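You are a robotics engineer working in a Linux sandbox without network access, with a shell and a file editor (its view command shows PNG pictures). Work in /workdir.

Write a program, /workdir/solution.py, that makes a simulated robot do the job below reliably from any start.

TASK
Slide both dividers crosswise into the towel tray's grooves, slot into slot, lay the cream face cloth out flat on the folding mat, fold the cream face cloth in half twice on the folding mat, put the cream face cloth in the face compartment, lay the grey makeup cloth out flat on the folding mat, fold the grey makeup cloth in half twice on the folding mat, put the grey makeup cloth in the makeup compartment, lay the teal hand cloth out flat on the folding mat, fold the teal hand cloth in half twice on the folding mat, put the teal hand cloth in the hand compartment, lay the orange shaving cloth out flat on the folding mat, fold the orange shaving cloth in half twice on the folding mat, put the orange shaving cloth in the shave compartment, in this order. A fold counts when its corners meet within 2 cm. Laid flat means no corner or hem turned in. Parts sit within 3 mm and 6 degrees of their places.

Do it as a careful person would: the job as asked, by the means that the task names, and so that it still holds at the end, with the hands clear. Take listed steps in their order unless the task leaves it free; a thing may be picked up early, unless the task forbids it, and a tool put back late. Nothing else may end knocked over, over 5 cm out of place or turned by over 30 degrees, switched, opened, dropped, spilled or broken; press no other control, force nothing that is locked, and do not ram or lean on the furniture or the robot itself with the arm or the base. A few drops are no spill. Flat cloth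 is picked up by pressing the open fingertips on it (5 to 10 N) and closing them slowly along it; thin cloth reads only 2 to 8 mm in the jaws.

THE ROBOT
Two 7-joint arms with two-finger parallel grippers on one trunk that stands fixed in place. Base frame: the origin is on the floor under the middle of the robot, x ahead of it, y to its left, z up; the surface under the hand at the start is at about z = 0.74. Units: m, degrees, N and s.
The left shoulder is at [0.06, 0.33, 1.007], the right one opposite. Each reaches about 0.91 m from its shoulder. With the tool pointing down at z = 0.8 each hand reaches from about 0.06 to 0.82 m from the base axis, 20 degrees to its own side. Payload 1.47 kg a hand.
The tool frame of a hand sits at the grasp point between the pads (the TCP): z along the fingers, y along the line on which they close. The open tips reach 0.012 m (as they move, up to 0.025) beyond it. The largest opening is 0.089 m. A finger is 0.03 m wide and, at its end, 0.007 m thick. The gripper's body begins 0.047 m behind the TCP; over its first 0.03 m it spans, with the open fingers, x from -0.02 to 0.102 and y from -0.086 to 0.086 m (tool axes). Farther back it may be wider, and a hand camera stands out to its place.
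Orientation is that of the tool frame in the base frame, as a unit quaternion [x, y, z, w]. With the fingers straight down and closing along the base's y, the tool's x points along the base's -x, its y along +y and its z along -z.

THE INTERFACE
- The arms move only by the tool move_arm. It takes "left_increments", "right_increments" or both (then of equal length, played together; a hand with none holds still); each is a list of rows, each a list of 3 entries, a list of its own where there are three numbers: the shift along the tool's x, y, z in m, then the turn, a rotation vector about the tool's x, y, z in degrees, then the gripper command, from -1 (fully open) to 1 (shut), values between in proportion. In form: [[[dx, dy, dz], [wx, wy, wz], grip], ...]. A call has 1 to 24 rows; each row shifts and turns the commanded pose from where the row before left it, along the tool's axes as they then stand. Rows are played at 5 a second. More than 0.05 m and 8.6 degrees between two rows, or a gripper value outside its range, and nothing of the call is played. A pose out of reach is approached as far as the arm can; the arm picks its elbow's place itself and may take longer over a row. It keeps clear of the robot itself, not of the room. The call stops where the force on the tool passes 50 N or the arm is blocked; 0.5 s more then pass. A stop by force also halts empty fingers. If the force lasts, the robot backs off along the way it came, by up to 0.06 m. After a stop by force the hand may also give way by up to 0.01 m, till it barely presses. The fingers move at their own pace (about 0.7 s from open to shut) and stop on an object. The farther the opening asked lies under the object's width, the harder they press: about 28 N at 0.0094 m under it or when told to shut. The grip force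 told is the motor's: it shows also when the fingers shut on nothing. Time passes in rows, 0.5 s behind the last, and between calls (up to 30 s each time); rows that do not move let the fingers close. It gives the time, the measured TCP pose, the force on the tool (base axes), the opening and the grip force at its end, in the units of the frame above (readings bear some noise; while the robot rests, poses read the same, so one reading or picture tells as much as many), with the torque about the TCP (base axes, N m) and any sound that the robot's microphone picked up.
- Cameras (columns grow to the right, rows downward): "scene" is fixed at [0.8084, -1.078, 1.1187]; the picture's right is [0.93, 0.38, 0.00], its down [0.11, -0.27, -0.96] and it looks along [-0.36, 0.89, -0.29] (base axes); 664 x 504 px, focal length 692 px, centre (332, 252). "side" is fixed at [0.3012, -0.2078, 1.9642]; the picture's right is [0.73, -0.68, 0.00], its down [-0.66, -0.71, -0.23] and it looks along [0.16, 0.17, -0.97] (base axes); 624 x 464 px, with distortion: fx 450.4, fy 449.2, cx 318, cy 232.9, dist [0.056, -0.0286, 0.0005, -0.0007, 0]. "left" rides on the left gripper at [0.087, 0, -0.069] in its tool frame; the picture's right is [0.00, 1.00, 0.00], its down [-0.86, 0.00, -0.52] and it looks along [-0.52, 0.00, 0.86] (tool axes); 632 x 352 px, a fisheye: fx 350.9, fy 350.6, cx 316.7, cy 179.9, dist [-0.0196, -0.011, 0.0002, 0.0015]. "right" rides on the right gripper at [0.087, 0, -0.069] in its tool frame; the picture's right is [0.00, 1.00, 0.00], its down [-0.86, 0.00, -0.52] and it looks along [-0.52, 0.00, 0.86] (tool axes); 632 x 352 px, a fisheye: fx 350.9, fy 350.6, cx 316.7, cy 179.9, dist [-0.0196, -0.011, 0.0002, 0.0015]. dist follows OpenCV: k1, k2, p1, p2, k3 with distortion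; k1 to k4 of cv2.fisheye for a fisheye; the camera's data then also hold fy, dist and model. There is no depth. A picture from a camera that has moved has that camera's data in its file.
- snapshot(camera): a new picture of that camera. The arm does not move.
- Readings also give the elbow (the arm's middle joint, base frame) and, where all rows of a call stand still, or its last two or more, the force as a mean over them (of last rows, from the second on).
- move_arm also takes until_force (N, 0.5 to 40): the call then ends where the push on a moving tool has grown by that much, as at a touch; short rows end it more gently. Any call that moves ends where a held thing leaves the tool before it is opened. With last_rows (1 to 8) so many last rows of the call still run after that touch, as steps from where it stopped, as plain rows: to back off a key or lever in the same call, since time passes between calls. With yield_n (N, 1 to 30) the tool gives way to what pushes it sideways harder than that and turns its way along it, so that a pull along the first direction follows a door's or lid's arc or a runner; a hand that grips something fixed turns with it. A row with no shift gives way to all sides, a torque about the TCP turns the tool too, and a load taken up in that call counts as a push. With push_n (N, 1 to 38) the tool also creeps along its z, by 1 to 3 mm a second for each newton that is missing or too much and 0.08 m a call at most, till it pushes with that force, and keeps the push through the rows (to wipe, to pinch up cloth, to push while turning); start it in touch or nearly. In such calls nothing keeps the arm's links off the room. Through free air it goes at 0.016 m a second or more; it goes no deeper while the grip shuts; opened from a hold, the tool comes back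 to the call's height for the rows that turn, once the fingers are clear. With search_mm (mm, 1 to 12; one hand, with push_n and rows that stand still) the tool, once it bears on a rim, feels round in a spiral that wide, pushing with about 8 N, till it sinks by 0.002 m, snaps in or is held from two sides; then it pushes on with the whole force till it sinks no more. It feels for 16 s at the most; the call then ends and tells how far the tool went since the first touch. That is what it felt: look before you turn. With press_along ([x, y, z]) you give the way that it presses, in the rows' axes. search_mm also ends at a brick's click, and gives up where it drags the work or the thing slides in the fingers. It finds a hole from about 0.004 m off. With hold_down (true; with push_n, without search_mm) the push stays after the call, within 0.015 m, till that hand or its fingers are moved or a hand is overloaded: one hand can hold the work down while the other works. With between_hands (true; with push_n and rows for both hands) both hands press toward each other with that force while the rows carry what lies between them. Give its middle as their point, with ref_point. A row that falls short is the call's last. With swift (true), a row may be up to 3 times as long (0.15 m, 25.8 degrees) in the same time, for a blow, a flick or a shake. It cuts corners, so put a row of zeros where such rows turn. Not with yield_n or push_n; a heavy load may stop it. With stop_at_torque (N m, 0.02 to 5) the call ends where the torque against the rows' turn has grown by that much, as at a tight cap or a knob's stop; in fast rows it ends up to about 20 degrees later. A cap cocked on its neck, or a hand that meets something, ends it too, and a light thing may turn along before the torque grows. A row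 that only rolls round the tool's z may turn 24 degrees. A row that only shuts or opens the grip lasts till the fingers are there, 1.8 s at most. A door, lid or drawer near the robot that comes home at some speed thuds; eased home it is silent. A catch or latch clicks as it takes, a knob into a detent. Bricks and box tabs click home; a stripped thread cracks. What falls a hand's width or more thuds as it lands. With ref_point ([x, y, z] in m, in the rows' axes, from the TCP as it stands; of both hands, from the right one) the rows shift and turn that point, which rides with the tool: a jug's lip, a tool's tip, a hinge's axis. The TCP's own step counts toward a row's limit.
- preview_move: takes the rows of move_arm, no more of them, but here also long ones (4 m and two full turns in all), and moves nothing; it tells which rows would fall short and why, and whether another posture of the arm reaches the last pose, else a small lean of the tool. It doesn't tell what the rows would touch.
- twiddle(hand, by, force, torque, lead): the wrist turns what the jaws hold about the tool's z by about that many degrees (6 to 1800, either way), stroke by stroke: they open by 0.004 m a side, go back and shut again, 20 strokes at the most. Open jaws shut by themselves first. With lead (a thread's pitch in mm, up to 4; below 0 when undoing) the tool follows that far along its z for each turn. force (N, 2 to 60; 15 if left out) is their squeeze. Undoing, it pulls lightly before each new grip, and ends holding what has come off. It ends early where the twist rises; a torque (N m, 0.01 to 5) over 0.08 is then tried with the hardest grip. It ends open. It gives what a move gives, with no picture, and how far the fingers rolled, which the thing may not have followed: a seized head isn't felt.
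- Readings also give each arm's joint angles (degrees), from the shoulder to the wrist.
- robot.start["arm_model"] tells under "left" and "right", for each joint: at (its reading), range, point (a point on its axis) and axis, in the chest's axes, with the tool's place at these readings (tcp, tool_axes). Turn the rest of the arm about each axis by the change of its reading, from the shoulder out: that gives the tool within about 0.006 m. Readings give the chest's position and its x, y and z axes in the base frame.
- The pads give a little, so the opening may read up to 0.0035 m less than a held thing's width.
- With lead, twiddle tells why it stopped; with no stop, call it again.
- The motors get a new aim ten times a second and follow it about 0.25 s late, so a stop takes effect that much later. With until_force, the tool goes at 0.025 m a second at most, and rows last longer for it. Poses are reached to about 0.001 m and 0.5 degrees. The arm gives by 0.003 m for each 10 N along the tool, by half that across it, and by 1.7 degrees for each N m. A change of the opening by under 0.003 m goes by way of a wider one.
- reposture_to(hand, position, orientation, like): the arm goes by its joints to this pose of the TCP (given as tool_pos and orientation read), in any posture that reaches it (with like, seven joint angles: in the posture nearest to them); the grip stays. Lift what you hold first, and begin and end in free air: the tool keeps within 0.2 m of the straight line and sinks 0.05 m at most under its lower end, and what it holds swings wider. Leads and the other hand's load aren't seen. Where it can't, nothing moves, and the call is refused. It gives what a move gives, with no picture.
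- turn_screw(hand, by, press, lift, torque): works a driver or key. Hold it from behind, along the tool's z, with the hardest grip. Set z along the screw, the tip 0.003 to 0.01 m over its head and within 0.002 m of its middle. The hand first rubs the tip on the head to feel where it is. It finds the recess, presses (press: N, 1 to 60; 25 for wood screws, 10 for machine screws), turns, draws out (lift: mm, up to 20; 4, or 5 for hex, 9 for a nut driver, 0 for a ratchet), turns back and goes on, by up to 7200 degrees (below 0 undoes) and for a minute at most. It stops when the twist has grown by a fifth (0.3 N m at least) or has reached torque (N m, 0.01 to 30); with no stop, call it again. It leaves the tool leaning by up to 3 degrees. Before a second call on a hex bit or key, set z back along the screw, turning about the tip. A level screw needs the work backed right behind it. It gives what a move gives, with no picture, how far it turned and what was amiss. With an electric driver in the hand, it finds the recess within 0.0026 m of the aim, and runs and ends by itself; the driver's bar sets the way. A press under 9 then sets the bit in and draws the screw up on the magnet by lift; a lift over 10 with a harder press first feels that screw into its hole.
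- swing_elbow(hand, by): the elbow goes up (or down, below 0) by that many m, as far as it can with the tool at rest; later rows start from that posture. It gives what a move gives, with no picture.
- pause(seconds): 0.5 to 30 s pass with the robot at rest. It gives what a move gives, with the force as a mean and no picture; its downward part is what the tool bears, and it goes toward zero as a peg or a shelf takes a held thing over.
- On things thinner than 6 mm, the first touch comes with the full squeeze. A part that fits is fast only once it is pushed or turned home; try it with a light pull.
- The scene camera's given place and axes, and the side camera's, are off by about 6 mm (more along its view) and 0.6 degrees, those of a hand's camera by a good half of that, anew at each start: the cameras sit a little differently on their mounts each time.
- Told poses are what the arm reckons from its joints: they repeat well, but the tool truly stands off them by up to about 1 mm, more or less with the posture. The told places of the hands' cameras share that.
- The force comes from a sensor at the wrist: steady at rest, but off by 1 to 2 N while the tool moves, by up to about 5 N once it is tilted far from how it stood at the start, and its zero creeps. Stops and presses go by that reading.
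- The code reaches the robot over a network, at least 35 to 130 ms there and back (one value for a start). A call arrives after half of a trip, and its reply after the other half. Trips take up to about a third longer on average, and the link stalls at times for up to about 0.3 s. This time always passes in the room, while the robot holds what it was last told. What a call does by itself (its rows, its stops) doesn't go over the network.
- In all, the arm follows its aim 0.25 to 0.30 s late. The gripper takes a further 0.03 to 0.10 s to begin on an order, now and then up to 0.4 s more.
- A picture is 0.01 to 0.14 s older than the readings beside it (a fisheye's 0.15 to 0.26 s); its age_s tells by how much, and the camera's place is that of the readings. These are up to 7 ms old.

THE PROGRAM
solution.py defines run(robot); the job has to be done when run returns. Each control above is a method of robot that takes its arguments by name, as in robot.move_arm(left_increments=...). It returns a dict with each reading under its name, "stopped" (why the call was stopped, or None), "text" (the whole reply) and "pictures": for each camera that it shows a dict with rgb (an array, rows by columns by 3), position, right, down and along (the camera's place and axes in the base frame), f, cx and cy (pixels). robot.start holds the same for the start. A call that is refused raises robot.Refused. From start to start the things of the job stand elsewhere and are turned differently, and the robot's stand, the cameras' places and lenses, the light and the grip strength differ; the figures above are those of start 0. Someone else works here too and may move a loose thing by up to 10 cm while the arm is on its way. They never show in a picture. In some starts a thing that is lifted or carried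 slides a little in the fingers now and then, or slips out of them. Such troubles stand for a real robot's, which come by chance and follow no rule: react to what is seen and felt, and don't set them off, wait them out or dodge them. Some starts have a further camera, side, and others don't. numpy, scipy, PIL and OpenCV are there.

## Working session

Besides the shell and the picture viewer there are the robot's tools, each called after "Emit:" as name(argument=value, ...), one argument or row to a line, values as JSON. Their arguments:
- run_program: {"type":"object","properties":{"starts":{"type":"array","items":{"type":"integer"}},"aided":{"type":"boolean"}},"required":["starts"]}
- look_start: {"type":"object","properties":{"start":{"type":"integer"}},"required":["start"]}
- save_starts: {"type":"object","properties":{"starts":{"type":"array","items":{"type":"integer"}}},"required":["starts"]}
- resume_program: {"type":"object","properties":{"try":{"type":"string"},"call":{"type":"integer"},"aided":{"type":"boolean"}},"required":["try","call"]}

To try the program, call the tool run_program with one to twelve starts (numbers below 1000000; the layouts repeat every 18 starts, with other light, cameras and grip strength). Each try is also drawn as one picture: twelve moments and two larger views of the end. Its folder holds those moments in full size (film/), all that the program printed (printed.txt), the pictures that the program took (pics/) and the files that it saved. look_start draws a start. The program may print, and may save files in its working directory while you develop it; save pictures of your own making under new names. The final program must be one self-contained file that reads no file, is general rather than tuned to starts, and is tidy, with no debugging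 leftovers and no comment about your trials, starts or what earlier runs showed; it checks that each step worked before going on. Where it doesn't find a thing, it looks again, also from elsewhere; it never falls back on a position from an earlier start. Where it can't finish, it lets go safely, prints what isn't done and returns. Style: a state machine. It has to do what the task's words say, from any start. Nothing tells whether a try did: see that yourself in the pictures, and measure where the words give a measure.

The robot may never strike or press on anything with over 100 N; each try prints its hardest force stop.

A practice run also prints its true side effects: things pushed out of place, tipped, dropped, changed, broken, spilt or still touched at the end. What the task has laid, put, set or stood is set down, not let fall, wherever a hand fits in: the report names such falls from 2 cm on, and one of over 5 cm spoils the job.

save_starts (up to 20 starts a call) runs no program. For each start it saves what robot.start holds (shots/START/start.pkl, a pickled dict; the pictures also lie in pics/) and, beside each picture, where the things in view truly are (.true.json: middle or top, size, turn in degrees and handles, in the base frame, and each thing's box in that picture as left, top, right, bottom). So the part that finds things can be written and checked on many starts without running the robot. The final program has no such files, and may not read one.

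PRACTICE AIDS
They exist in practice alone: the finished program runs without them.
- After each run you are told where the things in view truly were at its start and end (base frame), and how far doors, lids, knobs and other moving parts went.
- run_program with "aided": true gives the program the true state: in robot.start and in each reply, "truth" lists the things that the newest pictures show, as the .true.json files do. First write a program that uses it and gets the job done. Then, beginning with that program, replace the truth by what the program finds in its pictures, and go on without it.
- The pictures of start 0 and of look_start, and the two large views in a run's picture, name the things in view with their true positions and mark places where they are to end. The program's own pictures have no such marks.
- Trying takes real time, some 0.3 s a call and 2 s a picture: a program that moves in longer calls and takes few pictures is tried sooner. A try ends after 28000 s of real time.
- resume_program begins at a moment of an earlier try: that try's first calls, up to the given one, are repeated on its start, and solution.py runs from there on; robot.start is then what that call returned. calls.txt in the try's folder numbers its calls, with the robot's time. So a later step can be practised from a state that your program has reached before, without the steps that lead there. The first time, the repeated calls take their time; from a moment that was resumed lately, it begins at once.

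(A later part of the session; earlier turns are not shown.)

```bash
cd /workdir && cat src/g_job.py
```

```text
# ---------------------------------------------------------------- the job

T = dict(do_w=0.05, do_in=0.036, ou_w=0.045, sp_w=0.032, sp_in=0.028, f1_in=0.035, f1_left=0.004, f1_short=0.028, f_z=0.004,
         f1_w=0.026, rel_up=0.004, sm_back=0.05, sm_h=0.0045,
         f2_from_open=0.06, f2_on=0.016, f2_deep=0.036,
         st_off=0.045, st_deep=0.05, st_step=0.012, st_land=0.018, st_lean=0, st_sweep=0.0)


SURVEY_POSES = {"left": pose((0.5, 0.27), 1.17, 0, FULL_OPEN, (28, 0)), "right": pose((0.5, -0.33), 1.17, 0, FULL_OPEN, (28, 0))}
LOOK_SHIFTS = ((0.0, 0.0), (-0.08, 0.15), (-0.08, -0.15), (0.08, 0.0))


class State(Enum):
    SURVEY = auto()
    TAKE_DIVIDER = auto()
    INSERT_DIVIDER = auto()
    REGRIP_DIVIDER = auto()
    SEAT_DIVIDER = auto()
    FIND_CLOTH = auto()
    DRAW_OUT = auto()
    CLEAR_MAT = auto()
    OPEN_UP = auto()
    INSPECT = auto()
    SPREAD = auto()
    FOLD_ONCE = auto()
    FOLD_AGAIN = auto()
    STOW = auto()
    RECOVER = auto()
    REVIEW = auto()
    DONE = auto()


class Job:
    """The state machine: each state has a method of its name, which returns the next state."""

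    def __init__(self, robot):
        self.robot = robot
        self.hands = Hands(robot)
        self.arms = self.hands.arms
        self.eyes = Eyes(robot, self.hands)
        self.todo = list(DIVIDERS) + list(COMPARTMENTS)
        self.visits = Counter()
        self.quarters, self.stands, self.places = {}, {}, {}
        self.watched = self.watch_pose = self.cloth = self.corners = self.pair = self.mat_views = None
        self.trailing = CLOTH_SIDE - 0.02

    @property
    def item(self):
        return self.todo[0]

    @property
    def mat(self):
        return self.eyes.slabs["mat"]

    @property
    def tray(self):
        return self.eyes.slabs["tray"]

    def run(self):
        state = State.SURVEY
        try:
            while state is not State.DONE:
                state = self.step(state)
        except (Trouble, self.robot.Refused) as reason:
            print("Not done:", ", ".join(self.todo), "-", reason)
        self.withdraw()

    def step(self, state):
        key = state, len(self.todo)
        self.visits[key] += 1
        if self.visits[key] > (30 if state is State.INSPECT else 12):
            raise Trouble(f"no success at the step {state.name.lower()}")
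        try:
            return getattr(self, state.name.lower())()
        except Interrupted:
            return State.RECOVER

    def tries(self, state):
        return self.visits[state, len(self.todo)]

    def next_item(self):
        self.todo.pop(0)
        if not self.todo:
            return State.REVIEW
        return State.TAKE_DIVIDER if self.item in DIVIDERS else State.CLEAR_MAT

    def withdraw(self):
        """Sets down what is still held and takes the hands clear."""
        hands = self.hands
        holding = [hand for hand in HANDS if self.hands.holds(hand)]
        with suppress(Interrupted):
            if holding and self.item in DIVIDERS:
                self.stand_on_mat()
            elif holding:
                hands.move({hand: changed(hands.at[hand], z=MAT_Z + 0.03) for hand in holding}, until_force=8)
        hands.move({hand: changed(hands.at[hand], width=max(hands.at[hand][6], 0.025)) for hand in HANDS})
        hands.travel(**{hand: changed(hands.at[hand], z=max(hands.at[hand][2], 1.0)) for hand in HANDS})

    # ------------------------------------------------------------ looking

    def aside(self, hand):
        """Where a hand waits while the other one works on the mat."""
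        return pose(self.mat.at(0.02, 0.42 * SIDE[hand]), 1.03, 60 * SIDE[hand], FULL_OPEN)

    def step_aside(self, hand):
        if not self.hands.arrived(hand, self.aside(hand)):
            self.hands.travel(**{hand: self.aside(hand)})

    def look_at_table(self, shift=(0.0, 0.0)):
        return self.eyes.look(*HANDS, **{hand: shifted(SURVEY_POSES[hand], shift) for hand in HANDS})

    def look_at_mat(self):
        return self.eyes.look(*HANDS, **{hand: pose(self.mat.at(0, 0.125 * side), MAT_Z + 0.335, 90 * side,
                                                    FULL_OPEN, (0, 8 * side)) for hand, side in SIDE.items()})

    def above_tray(self, az):
        return self.arms["right"].overhead(self.tray.centre + 0.02 * direction(az), 1.04, az, 25)

    def look_at_tray(self, az, **others):
        """Measures the tray from above with the right hand's camera, following it if it was moved."""
        width = 0 if self.hands.holds("right") else FULL_OPEN
        for _ in range(4):
            before = self.tray.centre
            view, = self.eyes.look("right", right=changed(self.above_tray(az), width=width), **others)
            if self.eyes.update("tray", [view]) and distance(before, self.tray.centre) < 0.02:
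                return view
        raise Trouble("the tray isn't in sight")

    def beside_tray(self):
        """A pose from which the left hand's camera watches the tray."""
        return pose(self.tray.centre + (0, 0.30), 1.0, 90, FULL_OPEN, (0, -22))

    def watch_tray(self):
        """Follows small shifts of the tray with the left hand's camera; tells whether it is still near its place."""
        misfit, seen = fit_slab(self.tray, "tray", [self.eyes.snap("left")])
        before, self.watched = self.watched or seen, seen
        if misfit > 0.012 or distance(seen.centre, self.tray.centre) > 0.018 or abs(seen.yaw - self.tray.yaw) > 3:
            return False
        self.eyes.slabs["tray"] = self.tray.placed(*self.tray.centre + seen.centre - before.centre,
                                                   self.tray.yaw + seen.yaw - before.yaw)
        return True

    def survey(self):
        for hand in sorted(HANDS, key=lambda h: SIDE[h] * self.hands.at[h][1]):
            self.hands.reposture(hand, SURVEY_POSES[hand])
        views = self.look_at_table(LOOK_SHIFTS[(self.tries(State.SURVEY) - 1) % len(LOOK_SHIFTS)])
        if not all(self.eyes.update(name, views, afresh=True) for name in SLABS):
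            return State.SURVEY
        views += self.look_at_mat()
        views += self.eyes.look(*HANDS, left=self.arms["left"].overhead(self.mat.centre, 1.0, -80),
                                right=self.above_tray(-90))
        views += self.eyes.look("right", left=self.beside_tray(), right=self.above_tray(0))
        for az in (90, 150 + self.arms["right"].outward(self.tray.centre)):
            views += self.eyes.look("right", right=self.above_tray(az))
        self.eyes.update("tray", views[-4:], afresh=True)
        self.eyes.calibrate(views)
        if any(fit_slab(slab, name, views)[0] > 0.003 for name, slab in self.eyes.slabs.items()):
            return State.SURVEY
        self.eyes.mark_table()
        self.quarters = read_labels(views[-3], self.tray)
        self.stands = dict.fromkeys(DIVIDERS, self.eyes.spot_dividers(views[:2]))
        self.note_cloths(views[:2])
        return State.TAKE_DIVIDER

    def note_cloths(self, views):
        grid = table_grid(0.76)
        rgb = composite(views, grid)
        for colour in COMPARTMENTS:
            blob = grid.blob(shows(rgb, colour) & (self.eyes.table.outside(grid.xy) < -0.01), 0.04)
            self.places[colour] = grid.xy[blob].mean(0) if blob.any() else None

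    # ------------------------------------------------------------ dividers

    def groove_azimuth(self):
        """The hand's azimuth along the grooves of the divider whose turn it is."""
        return self.arms["right"].azimuth(self.tray.centre, self.tray.yaw + 90 * (self.item == "short") + 35, 180) - 35

    def aim_at_tray(self):
        """Measures the tray with the hand turned as it will be for the divider, and begins to watch it."""
        self.look_at_tray(self.groove_azimuth(), left=self.beside_tray())
        if distance(self.hands.at["left"][:2], self.beside_tray()[:2]) > 0.02:
            self.hands.travel(left=self.beside_tray())
        self.watched, self.watch_pose = None, self.hands.at["left"]
        self.watch_tray()

    def take_divider(self):
        """Finds the divider where it was last seen standing, or else searches the table, and lifts it by its middle."""
        arm = self.arms["right"]
        shift = np.array(LOOK_SHIFTS[(self.tries(State.TAKE_DIVIDER) - 1) % len(LOOK_SHIFTS)])
        self.aim_at_tray()
        centre, yaw = self.stands[self.item]
        if self.mat.local(centre)[1] > -0.3:
            self.hands.travel(left=self.aside("left"))
        view, = self.eyes.look("right", right=arm.overhead(centre + shift * (0.4, 0.05), 0.93,
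                                                           arm.azimuth(centre, yaw + 90, 180), 31))
        divider = find_divider(view, DIVIDERS[self.item], centre, lambda xy: self.tray.outside(xy) > 0.003)
        if divider is None:
            self.stands[self.item] = self.eyes.spot_dividers(self.look_at_table(shift))
        elif self.lift_divider(divider.centre, divider.yaw):
            return State.INSERT_DIVIDER
        return State.TAKE_DIVIDER

    def lift_divider(self, centre, yaw):
        arm, hands = self.arms["right"], self.hands
        az = arm.azimuth(centre, yaw + 35, 180) - 35
        place = centre - GRIP_OFFSET[self.item] * direction(az)
        grip = pose(place, DIVIDER_Z - GRIP_DEPTH, az, 0.019, arm.lean(place))
        hands.travel(right=backed(grip, 0.045))
        if not hands.move(dict(right=grip, step=0.005), until_force=5):
            return False
        hands.move(dict(right=changed(grip, width=0), rows=2))
        if not 0.002 < hands.width("right") < 0.009:
            hands.move(dict(right=grip))
            return False
        hands.carry(dict(right=backed(hands.at["right"], 0.03), step=0.015),
                    dict(right=changed(hands.at["right"], z=0.845), step=0.025))
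        return True

    def insert_divider(self):
        """Wiggles one end into its groove, keeps it pushed against the wall, and wiggles the other end in."""
        hands, half = self.hands, DIVIDERS[self.item] / 2
        ahead, aside = DIP_OFFSETS[self.tries(State.REGRIP_DIVIDER) % len(DIP_OFFSETS)]

        def holding(farther, z, pitch, sway=0.0, **pace):
            """The leg that brings the divider's leading lower corner to this height, so much farther than it dips."""
            az = self.groove_azimuth()
            corner = self.tray.centre + (half + ahead + farther) * direction(az) + (aside + sway) * direction(az + 90)
            p = pose(corner, z, az, 0, -pitch * direction(az))
            p[:3] -= rotation_of(p).apply([half + GRIP_OFFSET[self.item], 0, DIVIDER_HEIGHT - GRIP_DEPTH])
            return dict(right=p, **pace)

        def wiggle(first, last, swings):
            return [holding(*stage, 0.0025 * np.sin(k * np.pi / 4), step=0.005)
                    for k, stage in enumerate(np.linspace(first, last, 8 * swings + 1))]

        hover, dipped = holding(0, RIM_Z + 0.02, 5), RIM_Z - 0.014
        hands.carry(hover, dict(hover, left=self.watch_pose))
        if not self.watch_tray():
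            self.aim_at_tray()
            return State.INSERT_DIVIDER
        hands.resync("right", 0)
        free = hands.torque("right")
        entered = hands.move(hover, *wiggle((0, RIM_Z, 5), (0, dipped, 5), 2), until_force=7)
        torque = hands.torque("right") - free
        self.note("dip", entered, torque)
        if not entered or torque[:2] @ direction(self.groove_azimuth() + 90) < -0.2:
            return State.REGRIP_DIVIDER
        hands.move(holding(0.005, dipped, 4, step=0.002), *wiggle((0.0065, dipped, 2.5), (0.009, dipped, 0), 2), until_force=12)
        self.note("level", hands.force("right"), hands.torque("right") - free)
        hands.move(holding(0.0085, FLOOR_Z - 0.002, 0, step=0.005), until_force=8)
        height = hands.position("right")[2] + GRIP_DEPTH - DIVIDER_Z
        self.note("down", height, hands.force("right"))
        if height > 0.014 and hands.holds("right"):
            return State.REGRIP_DIVIDER
        hands.move(dict(right=changed(hands.at["right"], width=0.02)))
        return State.SEAT_DIVIDER

    def regrip_divider(self):
        """Stands the divider on the mat, which sets it level again, and takes it anew at the full depth."""
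        hands = self.hands
        if not self.hands.holds("right"):
            raise Interrupted
        self.stand_on_mat()
        grip = changed(hands.at["right"], z=MAT_Z + DIVIDER_HEIGHT - GRIP_DEPTH, width=0.009)
        hands.move(dict(right=changed(hands.at["right"], width=0.009)), dict(right=grip, rows=3),
                   dict(right=changed(grip, width=0), rows=2))
        hands.carry(dict(right=changed(grip, z=0.845, width=0), step=0.025))
        return State.INSERT_DIVIDER

    def stand_on_mat(self):
        hands = self.hands
        hands.carry(dict(right=changed(hands.at["right"], z=0.845), step=0.015))
        hands.travel(left=self.aside("left"))
        over = pose(self.mat.at(-0.09, -0.015), 0.845, hands.at["right"][3], 0)
        hands.carry(dict(right=over), dict(right=changed(over, z=0.80), step=0.025))
        hands.move(dict(right=changed(over, z=MAT_Z + 0.015), step=0.005), until_force=8)

    def note(self, *what):
        pass

    def seat_divider(self):
        """Presses the divider home near both ends, which also measures its height, and looks at it."""
        hands, az = self.hands, self.groove_azimuth()
        middle, heights = hands.at["right"][:2] + GRIP_OFFSET[self.item] * direction(az), []
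        for side in (1, -1):
            over = pose(middle + 0.11 * side * direction(az), DIVIDER_Z + 0.035, az, 0)
            hands.move(dict(right=changed(hands.at["right"], z=over[2]), step=0.02), dict(right=over, rows=3))
            hands.move(dict(right=changed(over, z=DIVIDER_Z - 0.008), step=0.005), until_force=6)
            heights.append(hands.position("right")[2] - DIVIDER_Z)
        self.note("seat", np.round(heights, 4))
        view = self.look_at_tray(0)
        if max(heights) > 0.004 and self.lift_divider(middle, az):
            return State.REGRIP_DIVIDER
        if np.abs(heights).max() < 0.004 and self.divider_sits(self.item, view):
            return self.next_item()
        return State.TAKE_DIVIDER

    def divider_sits(self, name, view):
        """Whether the divider's top edge, less yellow than the tray, runs along the tray's middle line."""
        strip = Grid(self.tray.centre, (0.15, 0.02), DIVIDER_Z, yaw=self.tray.yaw + 90 * (name == "short"))
        halves = np.array([np.nanmedian(half, 0) for half in np.array_split(tones(view.sample(strip.points))[..., 2], 2)])
        dips = ndimage.uniform_filter1d(np.percentile(halves, 70, axis=1)[:, None] - halves, 5)
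        self.note("sits", dips.max(1), dips.argmax(1) - 20)
        return dips.max(1).min() > 0.09 and np.abs(dips.argmax(1) - 20).max() <= 4

    # ------------------------------------------------------------ gripping cloth

    def pinch(self, inward=np.zeros(2), **poses):
        """Presses the open fingertips on the cloth and closes them along it; the inward one, if named, stays put."""
< truncated lines 310-400 >
... = intruder
                x, y = self.mat.local(cloth.centre)
                axis, hand = int(y - 0.035 > x), "left" if self.mat.local(tip)[1] > -0.05 else "right"
                way = self.mat.axes[axis] * (self.mat.half[axis] + 0.01 - self.mat.local(tip)[axis])
                near = cloth.points[np.linalg.norm(cloth.points - tip, axis=1) < 0.05].mean(0)
                place = tip + 0.03 * unit(near - tip)
                self.step_aside(other(hand))
                self.pinch(**{hand: pose(place, MAT_Z, self.arms[hand].azimuth(place, heading(way), 180), 0.04)})
                held = self.hands.at[hand]
                self.hands.carry({hand: shifted(held, way / 2, np.linalg.norm(way) / 2), "step": 0.02},
                                 {hand: shifted(held, way, 0.015), "step": 0.02})
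                self.let_go([hand], np.zeros(2), width=0.04)
                self.places[colour] = cloth.centre + way / 2
                return State.CLEAR_MAT
        return State.FIND_CLOTH

    def find_cloth(self):
        """Looks down on the cloth where it was last seen, or else searches the table for it."""
        for shift in LOOK_SHIFTS:
            for height in (0.98, 1.02, 1.08):
                place = self.places[self.item]
                if place is None:
                    break
                hand = "left" if self.mat.local(place)[1] > 0 else "right"
                views = self.eyes.look(hand, **{hand: self.arms[hand].overhead(place, height),
                                                other(hand): self.aside(other(hand))})
                if self.see_cloth(views, place):
                    return State.DRAW_OUT
            self.note_cloths(self.look_at_table(shift))
        raise Trouble(f"the {self.item} cloth isn't in sight")

    def see_cloth(self, views, place):
        """Notes the cloth's outline and place; tells whether all that lies on the table is in sight."""
        self.cloth = self.eyes.cloth(self.item, views, place)
        self.places[self.item] = self.cloth and self.cloth.centre
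        return bool(self.cloth) and (self.eyes.table.outside(self.cloth.cut.reshape(-1, 2)) < -0.002).sum() < 60

    def draw_out(self):
        """Picks the cloth up by its plainest corner and trails it over the mat."""
        def worth(choice):
            corner, hand = choice
            lean = np.linalg.norm(self.arms[hand].lean(corner.tip))
            return (corner.merit - 0.012 * lean - (lean > 32) - (self.tray.outside(corner.tip) < 0.035)
                    - 0.003 * np.linalg.norm(self.trail_poses(hand, 0)[0][4:6])
                    + 0.02 * SIDE[hand] * np.sign(self.mat.local(corner.tip)[1]))

        corners = self.cloth.corners() or [Corner(self.cloth.points, self.cloth.points[:, 0].argmax())]
        corner, hand = max(((c, hand) for c in corners for hand in HANDS), key=worth)
        arm, place = self.arms[hand], corner.tip + T["do_in"] * corner.inward
        lean = arm.lean(place)
        az = arm.outward(place) if np.linalg.norm(lean) > 4 else arm.azimuth(place, heading(corner.inward), 180)
        self.note("corner", hand, corner.tip, round(corner.merit, 2), lean)
        self.step_aside(other(hand))
        self.pinch(**{hand: pose(place, self.ground(place), az, T["do_w"], lean)})
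        way = (((place + self.cloth.centre) / 2, 0.95), (self.cloth.centre + 0.4 * (self.mat.centre - self.cloth.centre), 1.12))
        self.hands.carry(*[{hand: pose(xy, z, az, 0, arm.lean(xy, z))} for xy, z in way])
        self.trail(hand, az + self.mat.yaw - 90 * SIDE[hand] - heading(corner.inward))
        return State.OPEN_UP

    def ground(self, xy):
        return MAT_Z if self.mat.outside(xy) < 0.01 else TABLE_Z

    def trail_poses(self, hand, az):
        arm = self.arms[hand]
        way = [(self.mat.at(0.0, 0.04 + SIDE[hand] * y), MAT_Z + z) for y, z in ((-0.18, 0.375), (0.08, 0.06), (0.195, 0.03))]
        az = arm.outward(way[1][0]) + np.clip(wrap(az - arm.outward(way[1][0])), -135, 135)
        return [pose(xy, z, az, 0, arm.lean(xy, z)) for xy, z in way]

    def trail(self, hand, az):
        """Draws the hanging cloth down along the mat toward the hand's own side; its lowest corner trails behind."""
        first, *rest = self.trail_poses(hand, az)
        self.hands.carry({hand: first}, swift=True)
        self.hands.carry(*[{hand: p, "step": 0.04} for p in rest])
        self.places[self.item] = self.mat.at(0, 0.04)

    def open_up(self):
        """The free hand takes the hem near the trailing corner; laid down by both, the cloth shows a whole edge."""
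        holder = next(hand for hand in HANDS if self.hands.at[hand][6] == 0)
        hand, held = other(holder), self.hands.at[holder][:2]
        side = SIDE[hand]
        views = self.eyes.look(hand, **{hand: pose(held + 0.35 * side * self.mat.axes[1], 0.98, 90 * side, FULL_OPEN,
                                                   (0, 8 * side))})
        self.see_cloth(views, self.mat.centre)
        corners = [c for c in self.cloth.corners() if distance(c.tip, held) > 0.24] if self.cloth else []
        if not corners:
            self.let_go([holder], -side * self.mat.axes[1], sweep=0.01)
            return State.INSPECT
        corner = max(corners, key=lambda c: distance(c.tip, held) + 0.03 * c.merit)
        way = 1 if corner.on_length > corner.back_length else -1
        before, hem, after = np.take(self.cloth.points, corner.index + way * np.array([60, 72, 84]), 0, mode="wrap")
        place = hem + 0.018 * way * left_of(unit(after - before))
        self.note("hem", corner.tip, round(corner.angle), corner.on_length, corner.back_length, round(distance(corner.tip, held), 3))
        az = 90 * side + wrap(heading(place - held) - 90 * side)
        self.pinch(**{hand: pose(place, self.ground(place), self.within_wrist(hand, place, az), T["ou_w"])})
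        self.lay_down(distance(place, held) - 0.005, 0.23)
        return State.INSPECT

    def within_wrist(self, hand, place, az):
        """The azimuth, or its opposite where the wrist can't turn so far."""
        turn = az - self.arms[hand].outward(place)
        return az if abs(turn) < 165 else az - 180 * np.sign(turn)

    def measure_mat(self):
        self.mat_views, before = self.look_at_mat(), self.mat.centre
        if self.eyes.update("mat", self.mat_views) and distance(before, self.mat.centre) > 0.02:
            self.mat_views = self.look_at_mat()

    def measure_on_mat(self):
        self.measure_mat()
        return self.see_cloth(self.mat_views, self.mat.centre)

    def rectangle(self):
        """Notes the cloth's corners (far left, near left, near right, far right); returns their sides and the stray."""
        corners, stray = self.cloth.quadrangle()
        self.corners = np.roll(corners, -int(self.mat.local(corners).sum(1).argmax()), 0)
        sides = np.linalg.norm(self.corners - np.roll(self.corners, -1, 0), axis=1)
        self.note("rect", self.mat.local(self.corners).round(3).tolist(), sides.round(3), round(stray, 4), round(self.cloth.area, 4))
        return sides, stray

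    def inspect(self):
        """Decides whether the cloth lies flat on the mat, can be spread by one edge, or has to be drawn out anew."""
        if not self.measure_on_mat():
            return State.FIND_CLOTH
        sides, stray = self.rectangle()
        askew = wrap(heading(self.corners[0] - self.corners[1]) - self.mat.yaw)
        if stray < 0.008 and np.abs(sides - CLOTH_SIDE).max() < 0.011 and abs(askew) < 12:
            if self.mat.outside(self.corners).max() < 0:
                return State.FOLD_ONCE
            self.trailing -= 0.7 * np.clip(self.mat.local(self.corners.mean(0))[0] + 0.005, -0.02, 0.02)
        self.pair = self.best_edge()
        return State.SPREAD if self.pair else State.DRAW_OUT

    def best_edge(self):
        """The two corners, in counter-clockwise order, that most likely have one whole hem between them."""
        best, corners = (0.12, None), self.cloth.corners()
        for a in corners:
            for b in corners:
                hem, chord = self.cloth.stretch(a.index, b.index), distance(a.tip, b.tip)
                if 0.215 < chord < CLOTH_SIDE + 0.012 and len(hem) < 290:
                    worth = (np.sqrt((a.merit + 0.03) * (b.merit + 0.03)) * np.exp(-((chord - CLOTH_SIDE) / 0.035) ** 2)
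                             * (1 - 0.8 * self.mat.local((a.tip + b.tip) / 2)[0]))
                    if worth > best[0] and min(self.tray.outside(a.tip), self.tray.outside(b.tip)) > 0.02:
                        best = worth, (a, b)
        self.note("edge", round(best[0], 2), best[1] and [c.tip for c in best[1]])
        return best[1]

    def spread(self):
        """Takes two neighbouring corners and lays the cloth down flat."""
        a, b = self.pair
        grips = [(a.tip + T["sp_in"] * a.on + 0.012 * left_of(a.on), -a.on),
                 (b.tip + T["sp_in"] * b.back - 0.012 * left_of(b.back), -b.back)]
        grips = dict(zip(HANDS, sorted(grips, key=lambda grip: -grip[0][1])))
        poses = {}
        for hand, (place, outward) in grips.items():
            az = self.within_wrist(hand, place, 90 * SIDE[hand] + wrap(heading(outward) - 90 * SIDE[hand]))
            poses[hand] = pose(place, self.ground(place), az, T["sp_w"], self.arms[hand].lean(place))
        self.pinch(**poses)
        self.lay_down(max(distance(grips["left"][0], grips["right"][0]), CLOTH_SIDE - 0.008 - 2 * T["sp_in"]), self.trailing)
        return State.INSPECT

    # ------------------------------------------------------------ folding and stowing

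    def fold_over(self, ends, layers):
        """Carries the held hem over in an arch to the given places, lets it go there and smooths it out."""
        first = {hand: self.hands.at[hand] for hand in ends}
        ways = {hand: ends[hand] - first[hand][:2] for hand in ends}
        way = np.mean(list(ways.values()), 0)
        top = 0.425 * np.linalg.norm(way)
        self.hands.carry(*[dict({hand: shifted(p, ways[hand] * share, z, lean=p[4:6] * (1 - share))
                                 for hand, p in first.items()}, step=0.025)
                           for share, z in ((0.4, top), (0.6, top), (1.0, T["f_z"] * layers))])
        self.note("held")
        self.let_go(ends, unit(way), 0.045, 0.0)
        self.note("free")
        self.smooth({hand: end - T["sm_back"] * unit(way) for hand, end in ends.items()}, unit(way), layers)

    def smooth(self, pins, outward, layers):
        """Pins the layers with one fingertip, so that they can't shift, and strokes the hem flat with the other."""
        def opening(width, z=0.0, **pace):
            lean = outward * np.degrees(np.arcsin(T["sm_h"] / (width + 0.007)))
            return dict({hand: pose(pin + outward * width / 2, MAT_Z + 0.0029 * layers + T["sm_h"] / 2 + z,
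                                    self.hands.at[hand][3], width, lean) for hand, pin in pins.items()}, **pace)

        self.hands.move(opening(0.01, 0.05, rows=2), opening(0.01, 0.015, rows=2), opening(0.01, rows=2), opening(0.01),
                        *[opening(width) for width in np.linspace(0.01, 0.085, 10)], opening(0.085, rows=2),
                        opening(0.085, 0.015), opening(0.085, 0.06))

    def fold_once(self):
        """Both hands bring the far corners onto the near ones."""
        far_left, near_left, near_right, far_right = self.corners
        poses, ends = {}, {}
        for hand, far, near in (("left", far_left, near_left), ("right", far_right, near_right)):
            outward, way = SIDE[hand] * unit(far_left - far_right), unit(near - far)
            poses[hand] = pose(far - T["f1_in"] * outward + 0.016 * way, MAT_Z, heading(outward), T["f1_w"])
            ends[hand] = near - T["f1_in"] * outward - T["f1_short"] * way - T["f1_left"] * left_of(way)
        self.pinch(way, **poses)
        self.fold_over(ends, 2)
        self.note("f1")
        if not self.measure_on_mat():
            return State.FIND_CLOTH
        sides, stray = self.rectangle()
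        if stray > 0.02 or np.abs(sides - CLOTH_SIDE * np.array([0.5, 1, 0.5, 1])).max() > 0.02:
            return State.INSPECT
        return State.FOLD_AGAIN

    def fold_again(self):
        """The right hand brings the right end, both layers, onto the left end."""
        far_left, near_left, near_right, far_right = self.corners
        edge = near_right + T["f2_from_open"] * unit(far_right - near_right)
        goal = near_left + T["f2_from_open"] * unit(far_left - near_left)
        way = unit(goal - edge)
        self.scoop("right", edge, way, T["f2_deep"], 0.007)
        self.fold_over({"right": goal - (T["f2_deep"] - T["f2_on"]) * way}, 4)
        self.note("f2")
        if not self.measure_on_mat():
            return State.FIND_CLOTH
        sides, stray = self.rectangle()
        if stray > 0.03 or np.abs(sides - CLOTH_SIDE / 2).max() > 0.03:
            return State.INSPECT
        return State.STOW

    def stow(self):
        """Takes the folded cloth by all its layers and lays it into its compartment."""
        hands = self.hands
        far_left, near_left, near_right, far_right = self.corners
        ahead = unit(far_left + far_right - near_left - near_right)
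        left = left_of(ahead)
        edge, inward, depth = near_left + T["st_off"] * ahead, -left, T["st_deep"]
        self.look_at_tray(0, left=self.aside("left"))
        self.scoop("right", edge, inward, depth, T["st_step"])
        held = hands.at["right"]
        free = ((self.corners - held[:2]) @ inward).max()
        middle = self.tray.at(self.quarters[COMPARTMENTS[self.item]] * (self.tray.half / 2 - 0.0028))
        turn = wrap(self.tray.yaw - heading(ahead), 90)
        toward = direction(heading(inward) + turn)
        place = Slab(middle + 0.008 * toward, turn, (0, 0), 0).at(held[:2] - self.corners.mean(0))
        end = pose(place, held[2] + 0.004, held[3] + turn, 0, T["st_lean"] * toward)
        far = (free + T["st_land"]) * toward
        hands.carry(dict(right=shifted(held, 0.15 * free * inward, 0.4 * free), step=0.02),
                    dict(right=shifted(held, 0.7 * free * inward, free), step=0.025),
                    dict(right=shifted(held, 0.7 * free * inward, free + 0.07), step=0.03),
                    dict(right=shifted(end, 0.55 * far, free + 0.07), step=0.04))
        self.note("hang")
        hands.carry(*[dict(right=shifted(end, share * far, z), step=0.02)
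                      for share, z in ((0.55, free + 0.012), (1, free), (1, free - 0.01), (0.2, 0.35 * free), (0, 0))])
        self.note("held")
        self.let_go(["right"], -toward, min(depth + 0.003, 0.048), T["st_sweep"])
        self.note("laid")
        view = self.look_at_tray(0)
        self.see_cloth([view], middle)
        return self.next_item()

    def review(self):
        return State.DONE


def run(robot):
    Job(robot).run()
```

```bash
cd /workdir && sed -n 305,405p src/g_job.py
```

```text
    # ------------------------------------------------------------ gripping cloth

    def pinch(self, inward=np.zeros(2), **poses):
        """Presses the open fingertips on the cloth and closes them along it; the inward one, if named, stays put."""
        hands = self.hands
        start = {hand: backed(p, 0.010) for hand, p in poses.items()}
        shut = {hand: shifted(p, inward * (p[6] - 0.005) / 2, width=0) for hand, p in start.items()}
        hands.travel(**start)
        hands.move(dict(start, rows=3), dict({h: changed(p, az=p[3] + 1.5) for h, p in shut.items()}, rows=5),
                   dict(shut, rows=3), push_n=7)
        self.note("pinch", *[hands.width(hand) for hand in poses])
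        if not all(self.hands.holds(hand) for hand in poses):
            raise Interrupted

    def scoop(self, hand, edge, inward, depth, thickness):
        """Takes all layers at an edge: one fingertip presses on them while the other closes in from the mat."""
        def closing(share):
            width = (depth + 0.008) * share
            gap = max(width, 1.7 * thickness)
            return pose(edge + inward * (depth - gap / 2), MAT_Z + thickness / 2 + 0.004, az, width,
                        inward * np.degrees(np.arcsin(thickness / (gap + 0.007))))

        hands, az = self.hands, self.arms[hand].azimuth(edge, heading(inward) + 90, 180)
        hands.travel(**{hand: closing(1), other(hand): self.aside(other(hand))})
        hands.move({hand: closing(1), "rows": 4}, *[{hand: closing(s)} for s in np.linspace(0.88, 0, 8)],
                   {hand: closing(0), "rows": 3}, push_n=7)
        self.note("scoop", hands.width(hand))
        if not self.hands.holds(hand):
            raise Interrupted

    def let_go(self, holding, outward, width=0.02, sweep=0.035):
        """Opens, and strokes outward with the inner finger, which turns the held hem out."""
        at = {hand: shifted(self.hands.at[hand], (width - 0.02) / 2 * outward, width=width) for hand in holding}
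        self.hands.move(dict({h: shifted(p, z=T["rel_up"]) for h, p in at.items()}, rows=3),
                        dict({h: shifted(p, sweep * outward, 2 * T["rel_up"]) for h, p in at.items()}, step=0.01),
                        dict({h: shifted(p, 1.15 * sweep * outward, 0.06) for h, p in at.items()}, step=0.03))

    def lay_down(self, span, length):
        """Lifts the cloth by both hands till it hangs free, and draws it down across the mat, away from the robot."""
        hands, mat = self.hands, self.mat
        first = dict(hands.at)
        line = first["left"][:2] - first["right"][:2]
        turn = wrap(mat.yaw + 90 - heading(line))
        begin = mat.local((first["left"][:2] + first["right"][:2]) / 2)

        def both(middle, height, share=1.0, **pace):
            reach = direction(heading(line) + turn * share) * np.interp(share, (0, 1), (np.linalg.norm(line), span)) / 2
            places = {hand: mat.at(middle) + side * reach for hand, side in SIDE.items()}
            return dict({hand: pose(xy, MAT_Z + height, first[hand][3] + turn * share, 0, first[hand][4:6] * (1 - share))
                         for hand, xy in places.items()}, **pace)

        hands.carry(*[both(begin + ((-0.05, 0) - begin) * s, 0.22 * s, s * s) for s in (0.2, 0.4, 0.6, 0.8, 1.0)],
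                    both((-0.19, 0), 0.27), both((-0.19, 0), 0.27))
        end = length - 0.135
        hands.carry(both((end - 0.035, 0), 0.06, step=0.035), both((end, 0), 0.012, step=0.025))
        self.let_go(HANDS, mat.axes[0])

    def recover(self):
        """Sets down on the mat whatever is still held after a broken-off move."""
        holding = [hand for hand in HANDS if self.hands.holds(hand)]
        if self.item in DIVIDERS:
            if holding:
                return State.REGRIP_DIVIDER
            self.stands[self.item] = self.hands.at["right"][:2], self.hands.at["right"][3]
            return State.TAKE_DIVIDER
        hands = self.hands
        raised = [hand for hand in holding if hands.at[hand][2] > MAT_Z + 0.04]
        if len(raised) == 2:
            self.lay_down(distance(hands.at["left"][:2], hands.at["right"][:2]), 0.23)
        elif raised:
            self.step_aside(other(raised[0]))
            self.trail(raised[0], hands.at[raised[0]][3])
            return State.OPEN_UP
        else:
            shut = [hand for hand in HANDS if hands.at[hand][6] == 0] or HANDS
            self.places[self.item] = np.mean([hands.at[hand][:2] for hand in shut], 0)
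            self.let_go(shut, np.zeros(2), width=0.05)
        return State.FIND_CLOTH

    # ------------------------------------------------------------ laying out

    def intruder(self):
        """The colour, outline and innermost point of another cloth that reaches onto the mat, or None."""
        for colour in self.todo[1:]:
            cloth = self.eyes.cloth(colour, self.mat_views, self.mat.centre)
            if cloth and self.mat.outside(cloth.points).min() < -0.016:
                return colour, cloth, cloth.points[self.mat.outside(cloth.points).argmin()]
        return None

    def clear_mat(self):
        """Lifts the tip of another cloth off the mat."""
        if len(self.todo) > 1 and self.tries(State.CLEAR_MAT) < 8:
            self.measure_mat()
            if intruder := self.intruder():
                colour, cloth, tip = intruder
                x, y = self.mat.local(cloth.centre)
                axis, hand = int(y - 0.035 > x), "left" if self.mat.local(tip)[1] > -0.05 else "right"
                way = self.mat.axes[axis] * (self.mat.half[axis] + 0.01 - self.mat.local(tip)[axis])
                near = cloth.points[np.linalg.norm(cloth.points - tip, axis=1) < 0.05].mean(0)
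                place = tip + 0.03 * unit(near - tip)
```

```bash
cd /workdir && cat src/a_head.py src/b_motion.py
```

```text
"""Fits the two dividers into the towel tray, then lays out, folds and stows the four cloths."""
import re
from collections import Counter
from contextlib import suppress
from enum import Enum, auto

import cv2
import numpy as np
from scipy import ndimage, optimize
from scipy.spatial.transform import Rotation

HANDS = ("left", "right")
SIDE = {"left": 1, "right": -1}
FULL_OPEN, ARM_LENGTH, FOLDED_LENGTH, HAND_LENGTH = 0.089, 0.711, 0.19, 0.272
TABLE_Z, MAT_Z, FLOOR_Z, RIM_Z, DIVIDER_Z = 0.740, 0.743, 0.745, 0.780, 0.789
CLEAR_Z = 0.85
SLABS = {"mat": ((0.1495, 0.1845), MAT_Z), "tray": ((0.1865, 0.1765), RIM_Z)}
SURFACES = {"mat": ("mat",), "tray": ("tray", "wall")}
DIVIDERS = {"short": 0.334, "long": 0.354}
DIVIDER_HEIGHT, GRIP_DEPTH = 0.045, 0.021
GRIP_OFFSET = {"short": 0.0, "long": 0.025}
DIP_OFFSETS = ((-0.003, 0.0), (-0.0035, -0.0015), (-0.0035, 0.0015), (-0.001, 0.0), (-0.0055, 0.0))
CLOTH_SIDE = 0.255
COMPARTMENTS = {"cream": "face", "grey": "makeup", "teal": "hand", "orange": "shave"}

# Colours relative to the table: log brightness, red over green, yellow over blue.
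TONES = {
    "table": (-0.10, 0.00, 0.00), "mat": (-0.80, -0.11, -0.28), "tray": (-0.45, 0.22, 0.45),
    "cream": (-0.10, 0.03, 0.115), "grey": (-0.50, -0.025, -0.135), "teal": (-0.55, -0.67, -0.41),
    "orange": (-0.75, 0.55, 0.80), "wall": (-1.30, 0.37, 0.79), "divider": (-1.30, 0.19, 0.06),
}


class Trouble(Exception):
    """A step that cannot be completed."""


class Interrupted(Exception):
    """A move that ended early, as when a held thing slips out."""


def unit(v):
    v = np.asarray(v, float)
    return v / (np.linalg.norm(v) + 1e-12)


def heading(v):
    return float(np.degrees(np.arctan2(v[1], v[0])))


def direction(degrees):
    return np.array([np.cos(np.radians(degrees)), np.sin(np.radians(degrees))])


def left_of(v):
    return np.array([-v[1], v[0]])


def wrap(degrees, period=360.0):
    return (degrees + period / 2) % period - period / 2


def distance(a, b):
    return float(np.linalg.norm(np.asarray(a) - np.asarray(b)))


def lifted(xy, z):
    return np.concatenate([xy, np.full(np.shape(xy)[:-1] + (1,), z)], -1)


def other(hand):
    return "right" if hand == "left" else "left"


# ---------------------------------------------------------------- motion

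def pose(xy, z, az, width, lean=(0.0, 0.0)):
    """A hand's state: fingertip place, azimuth of its camera side, lean of the fingers (degrees toward x, y), opening."""
    return np.array([xy[0], xy[1], z, az, lean[0], lean[1], width], float)


def changed(p, xy=None, z=None, az=None, width=None, lean=None):
    return pose(p[:2] if xy is None else xy, p[2] if z is None else z, p[3] if az is None else az,
                p[6] if width is None else width, p[4:6] if lean is None else lean)


def shifted(p, xy=(0.0, 0.0), z=0.0, **others):
    return changed(p, xy=p[:2] + xy, z=p[2] + z, **others)


def backed(p, by):
    """The pose drawn back along its fingers."""
    return p - np.r_[rotation_of(p).apply([0, 0, by]), 0, 0, 0, 0]


def rotation_of(p):
    return Rotation.from_rotvec([p[5], -p[4], 0], degrees=True) * Rotation.from_euler("xz", [180, p[3]], degrees=True)


def tip_reach(width):
    """How far the fingertips stand beyond the TCP; they swing on links of 55 mm."""
    return np.sqrt(0.055 ** 2 - (width / 2 - 0.009) ** 2) - 0.030


def tcp_of(p):
    return p[:3] - rotation_of(p).apply([0, 0, tip_reach(p[6])])


def grip_command(width):
    return float(np.clip(1 - 2 * width / FULL_OPEN, -1, 1))


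class Arm:
    """Kinematics of one arm."""

    def __init__(self, start, hand):
        model = start["arm_model"][hand]
        axes, origin = np.array(start["chest axes"]).T, np.array(start["chest position"])
        self.at, self.range = np.array(model["at"]), np.array(model["range"])
        self.points = np.array(model["point"]) @ axes.T + origin
        self.axes = np.array([unit(axes @ a) for a in model["axis"]])
        self.tcp = axes @ model["tcp"] + origin
        self.tool = Rotation.from_matrix(axes @ np.array(model["tool_axes"]).T).as_matrix()
        self.shoulder = self.points[0, :2]

    def forward(self, joints):
        turn, shift, points, axes = np.eye(3), np.zeros(3), [], []
        steps = Rotation.from_rotvec(self.axes * np.radians(joints - self.at)[:, None]).as_matrix()
        for point, axis, step in zip(self.points, self.axes, steps):
            points.append(turn @ point + shift)
            axes.append(turn @ axis)
            shift, turn = shift + turn @ (point - step @ point), turn @ step
        return turn @ self.tcp + shift, turn @ self.tool, np.array(points), np.array(axes)

    def posture(self, p):
        """Joint angles that reach a pose with the elbow up and the wrist near the middle of its range."""
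        goal = rotation_of(p).as_matrix()
        rest = np.array([self.outward(p[:2]) * self.axes[0, 2], 10, 0, 100, 0, 70, 0])
        joints = rest.copy()
        for i in range(60):
            tcp, tool, points, axes = self.forward(joints)
            error = np.r_[tcp_of(p) - tcp, 0.3 * Rotation.from_matrix(goal @ tool.T).as_rotvec()]
            jac = np.vstack([np.cross(axes, tcp - points).T, 0.3 * axes.T])
            inverse = jac.T @ np.linalg.inv(jac @ jac.T + 1e-4 * np.eye(6))
            step = np.degrees(inverse @ error)
            if i < 45:
                step += (np.eye(7) - inverse @ jac) @ ((rest - joints) * [0.1, 0.02, 0.2, 0.02, 0.05, 0.05, 0.02])
            step *= min(1.0, 15 / (np.abs(step).max() + 1e-9))
            joints = np.clip(joints + step, self.range[:, 0] + 5, self.range[:, 1] - 5)
        return joints

    def outward(self, xy):
        return heading(np.asarray(xy) - self.shoulder)

    def azimuth(self, xy, az, period=360.0):
        """The azimuth equal to az (up to the period) that is nearest to the middle of the wrist's range."""
        return self.outward(xy) + wrap(az - self.outward(xy), period)

    def lean(self, xy, z=MAT_Z, wanted=(0.0, 0.0)):
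        """The lean of the fingers, nearest to the wanted one, with which the arm reaches a place."""
        reach = np.asarray(xy) - self.shoulder
        leans = wanted + np.outer(np.arange(0, 70, 0.5), unit(reach))
        fingers = Rotation.from_rotvec(leans @ [[0, -1, 0], [1, 0, 0]], degrees=True).apply([0, 0, -1])
        stretch = np.linalg.norm(lifted(xy, z) - HAND_LENGTH * fingers - self.points[0], axis=1)
        lean = leans[np.maximum(stretch, ARM_LENGTH - 0.06 * np.clip(z - MAT_Z, 0, 0.15)).argmin()]
        nearest = np.sqrt(max(FOLDED_LENGTH ** 2 - (z + HAND_LENGTH - self.points[0, 2]) ** 2, 0))
        too_near = np.degrees((nearest - np.linalg.norm(reach)) / HAND_LENGTH) + lean @ unit(reach)
        return lean - unit(reach) * max(too_near, 0)

    def reaching(self, p):
        return changed(p, lean=self.lean(p[:2], p[2], p[4:6]))

    def overhead(self, xy, z, az=None, lean=28.0):
        """A pose from which the camera looks down on a place."""
        az = self.outward(xy) if az is None else az
        place = xy - 0.04 * direction(az)
        limit = 0.69 + 0.25 * np.sin(np.radians(lean)) * (direction(az) @ unit(place - self.shoulder))
        place = self.shoulder + unit(place - self.shoulder) * np.clip(distance(place, self.shoulder), 0.22, limit)
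        return pose(place, z, az, FULL_OPEN, lean * direction(az))


class Hands:
    """Moves both hands along straight legs between poses and keeps track of what was commanded."""

    def __init__(self, robot):
        self.robot, self.reading = robot, robot.start
        self.arms = {hand: Arm(robot.start, hand) for hand in HANDS}
        self.at = {}
        for hand in HANDS:
            self.resync(hand, 0.0 if self.width(hand) < 0.015 else self.width(hand))

    def width(self, hand):
        return self.reading[hand + "_grip_width"]

    def force(self, hand):
        return np.array(self.reading[hand + "_force"])

    def torque(self, hand):
        return np.array(self.reading[hand + "_ft_torque"])

    def holds(self, hand):
        return self.at[hand][6] == 0 and self.width(hand) > 0.0008

    def position(self, hand):
        return self.reading[hand + "_tool_pos"] + self.rotation(hand).apply([0, 0, tip_reach(self.width(hand))])

    def rotation(self, hand):
        return Rotation.from_quat(self.reading[hand + "_orientation"])

    def measured(self, hand):
        place, turn = self.position(hand), self.rotation(hand)
        fingers = turn.apply([0, 0, 1])
        lean = unit(fingers[:2]) * np.degrees(np.arctan2(np.linalg.norm(fingers[:2]), -fingers[2]))
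        upright = Rotation.from_rotvec([lean[1], -lean[0], 0], degrees=True).inv() * turn
        az = self.arms[hand].azimuth(place[:2], heading(upright.apply([1, 0, 0])))
        return pose(place, place[2], az, self.width(hand), lean)

    def resync(self, hand, width):
        self.at[hand] = changed(self.measured(hand), width=width)

    def reposture(self, hand, goal):
        with suppress(self.robot.Refused):
            self.reading = self.robot.reposture_to(
                hand=hand, position=tcp_of(goal).tolist(), orientation=rotation_of(goal).as_quat().tolist(),
                like=self.arms[hand].posture(goal).tolist())
            self.at[hand] = changed(goal, width=self.at[hand][6])

    def travel(self, **goals):
        """Brings hands to their goals by way of the free air above the things on the table."""
        goals = {hand: self.arms[hand].reaching(p) for hand, p in goals.items()}
        legs = [{hand: changed(p, z=max(p[2], CLEAR_Z)) for hand, p in goals.items()}]
        if min(self.at[hand][2] for hand in goals) < CLEAR_Z - 0.01:
            legs.insert(0, {hand: changed(self.at[hand], z=max(self.at[hand][2], CLEAR_Z)) for hand in goals})
        if any(self.holds(hand) for hand in goals):
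            self.carry(*legs, goals, goals)
        else:
            self.move(*legs, dict(goals, step=0.04), goals, swift=True)
        for hand, goal in goals.items():
            if not self.arrived(hand, goal):
                self.move({hand: changed(self.at[hand], z=max(self.at[hand][2], CLEAR_Z + 0.06))})
                self.reposture(hand, self.arms[hand].reaching(changed(goal, z=max(goal[2], CLEAR_Z + 0.06))))
                self.move({hand: goal})
            elif goal[2] > CLEAR_Z + 0.1 and self.wound_up(hand) and not self.holds(hand):
                self.reposture(hand, goal)
            self.resync(hand, goal[6])

    def wound_up(self, hand):
        """Whether the first and third joints, which can undo each other, have drifted toward their ends."""
        first, _, third = self.reading[hand + "_joint angles"][:3]
        return abs(first - third) > 150

    def arrived(self, hand, goal):
        return (distance(self.reading[hand + "_tool_pos"], tcp_of(goal)) < 0.006
                and (self.rotation(hand) * rotation_of(goal).inv()).magnitude() < np.radians(4))

    def move(self, *legs, **options):
        """Each leg maps hands to poses; "step" is its pace in m a row and "rows" its least length.

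        Returns whether the whole way was played."""
        used = [hand for hand in HANDS if any(hand in leg for leg in legs)]
        pace, turn_pace = (0.07, 20.0) if options.get("swift") else (0.046, 8.2)
        track = {hand: [self.at[hand]] for hand in used}
        for leg in legs:
            spans = {hand: self.arms[hand].reaching(leg[hand]) - track[hand][-1] if hand in leg else np.zeros(7)
                     for hand in used}
            count = int(np.ceil(max([leg.get("rows", 1)] + [max(
                np.linalg.norm(s[:3]) / leg.get("step", pace),
                (np.linalg.norm(s[3:6]) + 0.3 * min(abs(s[3]), np.linalg.norm(s[4:6]))) / turn_pace)
                for s in spans.values()])))
            for hand in used:
                first = track[hand][-1]
                track[hand] += [first + spans[hand] * (k + 1) / count for k in range(count)]
        begin = 0
        while begin < len(track[used[0]]) - 1:
            if self.play({hand: [self.at[hand]] + track[hand][begin + 1:begin + 25] for hand in used}, options):
                begin += 24
            elif "left the tool" in (self.reading["stopped"] or "") and all(self.at[hand][6] > 0 for hand in used):
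                begin += int(re.search(r"\d+", self.reading["stopped"])[0]) - 1
            else:
                return False
        return True

    def carry(self, *legs, **options):
        if not self.move(*legs, **options):
            raise Interrupted

    def play(self, track, options):
        rows = {}
        for hand, poses in track.items():
            turns = [rotation_of(p) for p in poses]
            rows[hand + "_increments"] = [
                [ra.inv().apply(tcp_of(b) - tcp_of(a)).round(6).tolist(),
                 (ra.inv() * rb).as_rotvec(degrees=True).round(4).tolist(), grip_command(b[6])]
                for a, b, ra, rb in zip(poses, poses[1:], turns, turns[1:])]
        self.reading = self.robot.move_arm(**rows, **options)
        stopped = bool(self.reading["stopped"])
        for hand, poses in track.items():
            self.at[hand] = poses[-1]
            if stopped or any(hand in key and "out of reach" in key for key in self.reading):
                self.resync(hand, poses[-1][6])
            elif "push_n" in options:
                fingers = rotation_of(poses[-1]).apply([0, 0, 1])
                crept = (self.position(hand) - poses[-1][:3] - 0.0003 * self.force(hand)) @ fingers
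                self.at[hand] = poses[-1] + np.r_[crept * fingers, 0, 0, 0, 0]
        return not stopped
```

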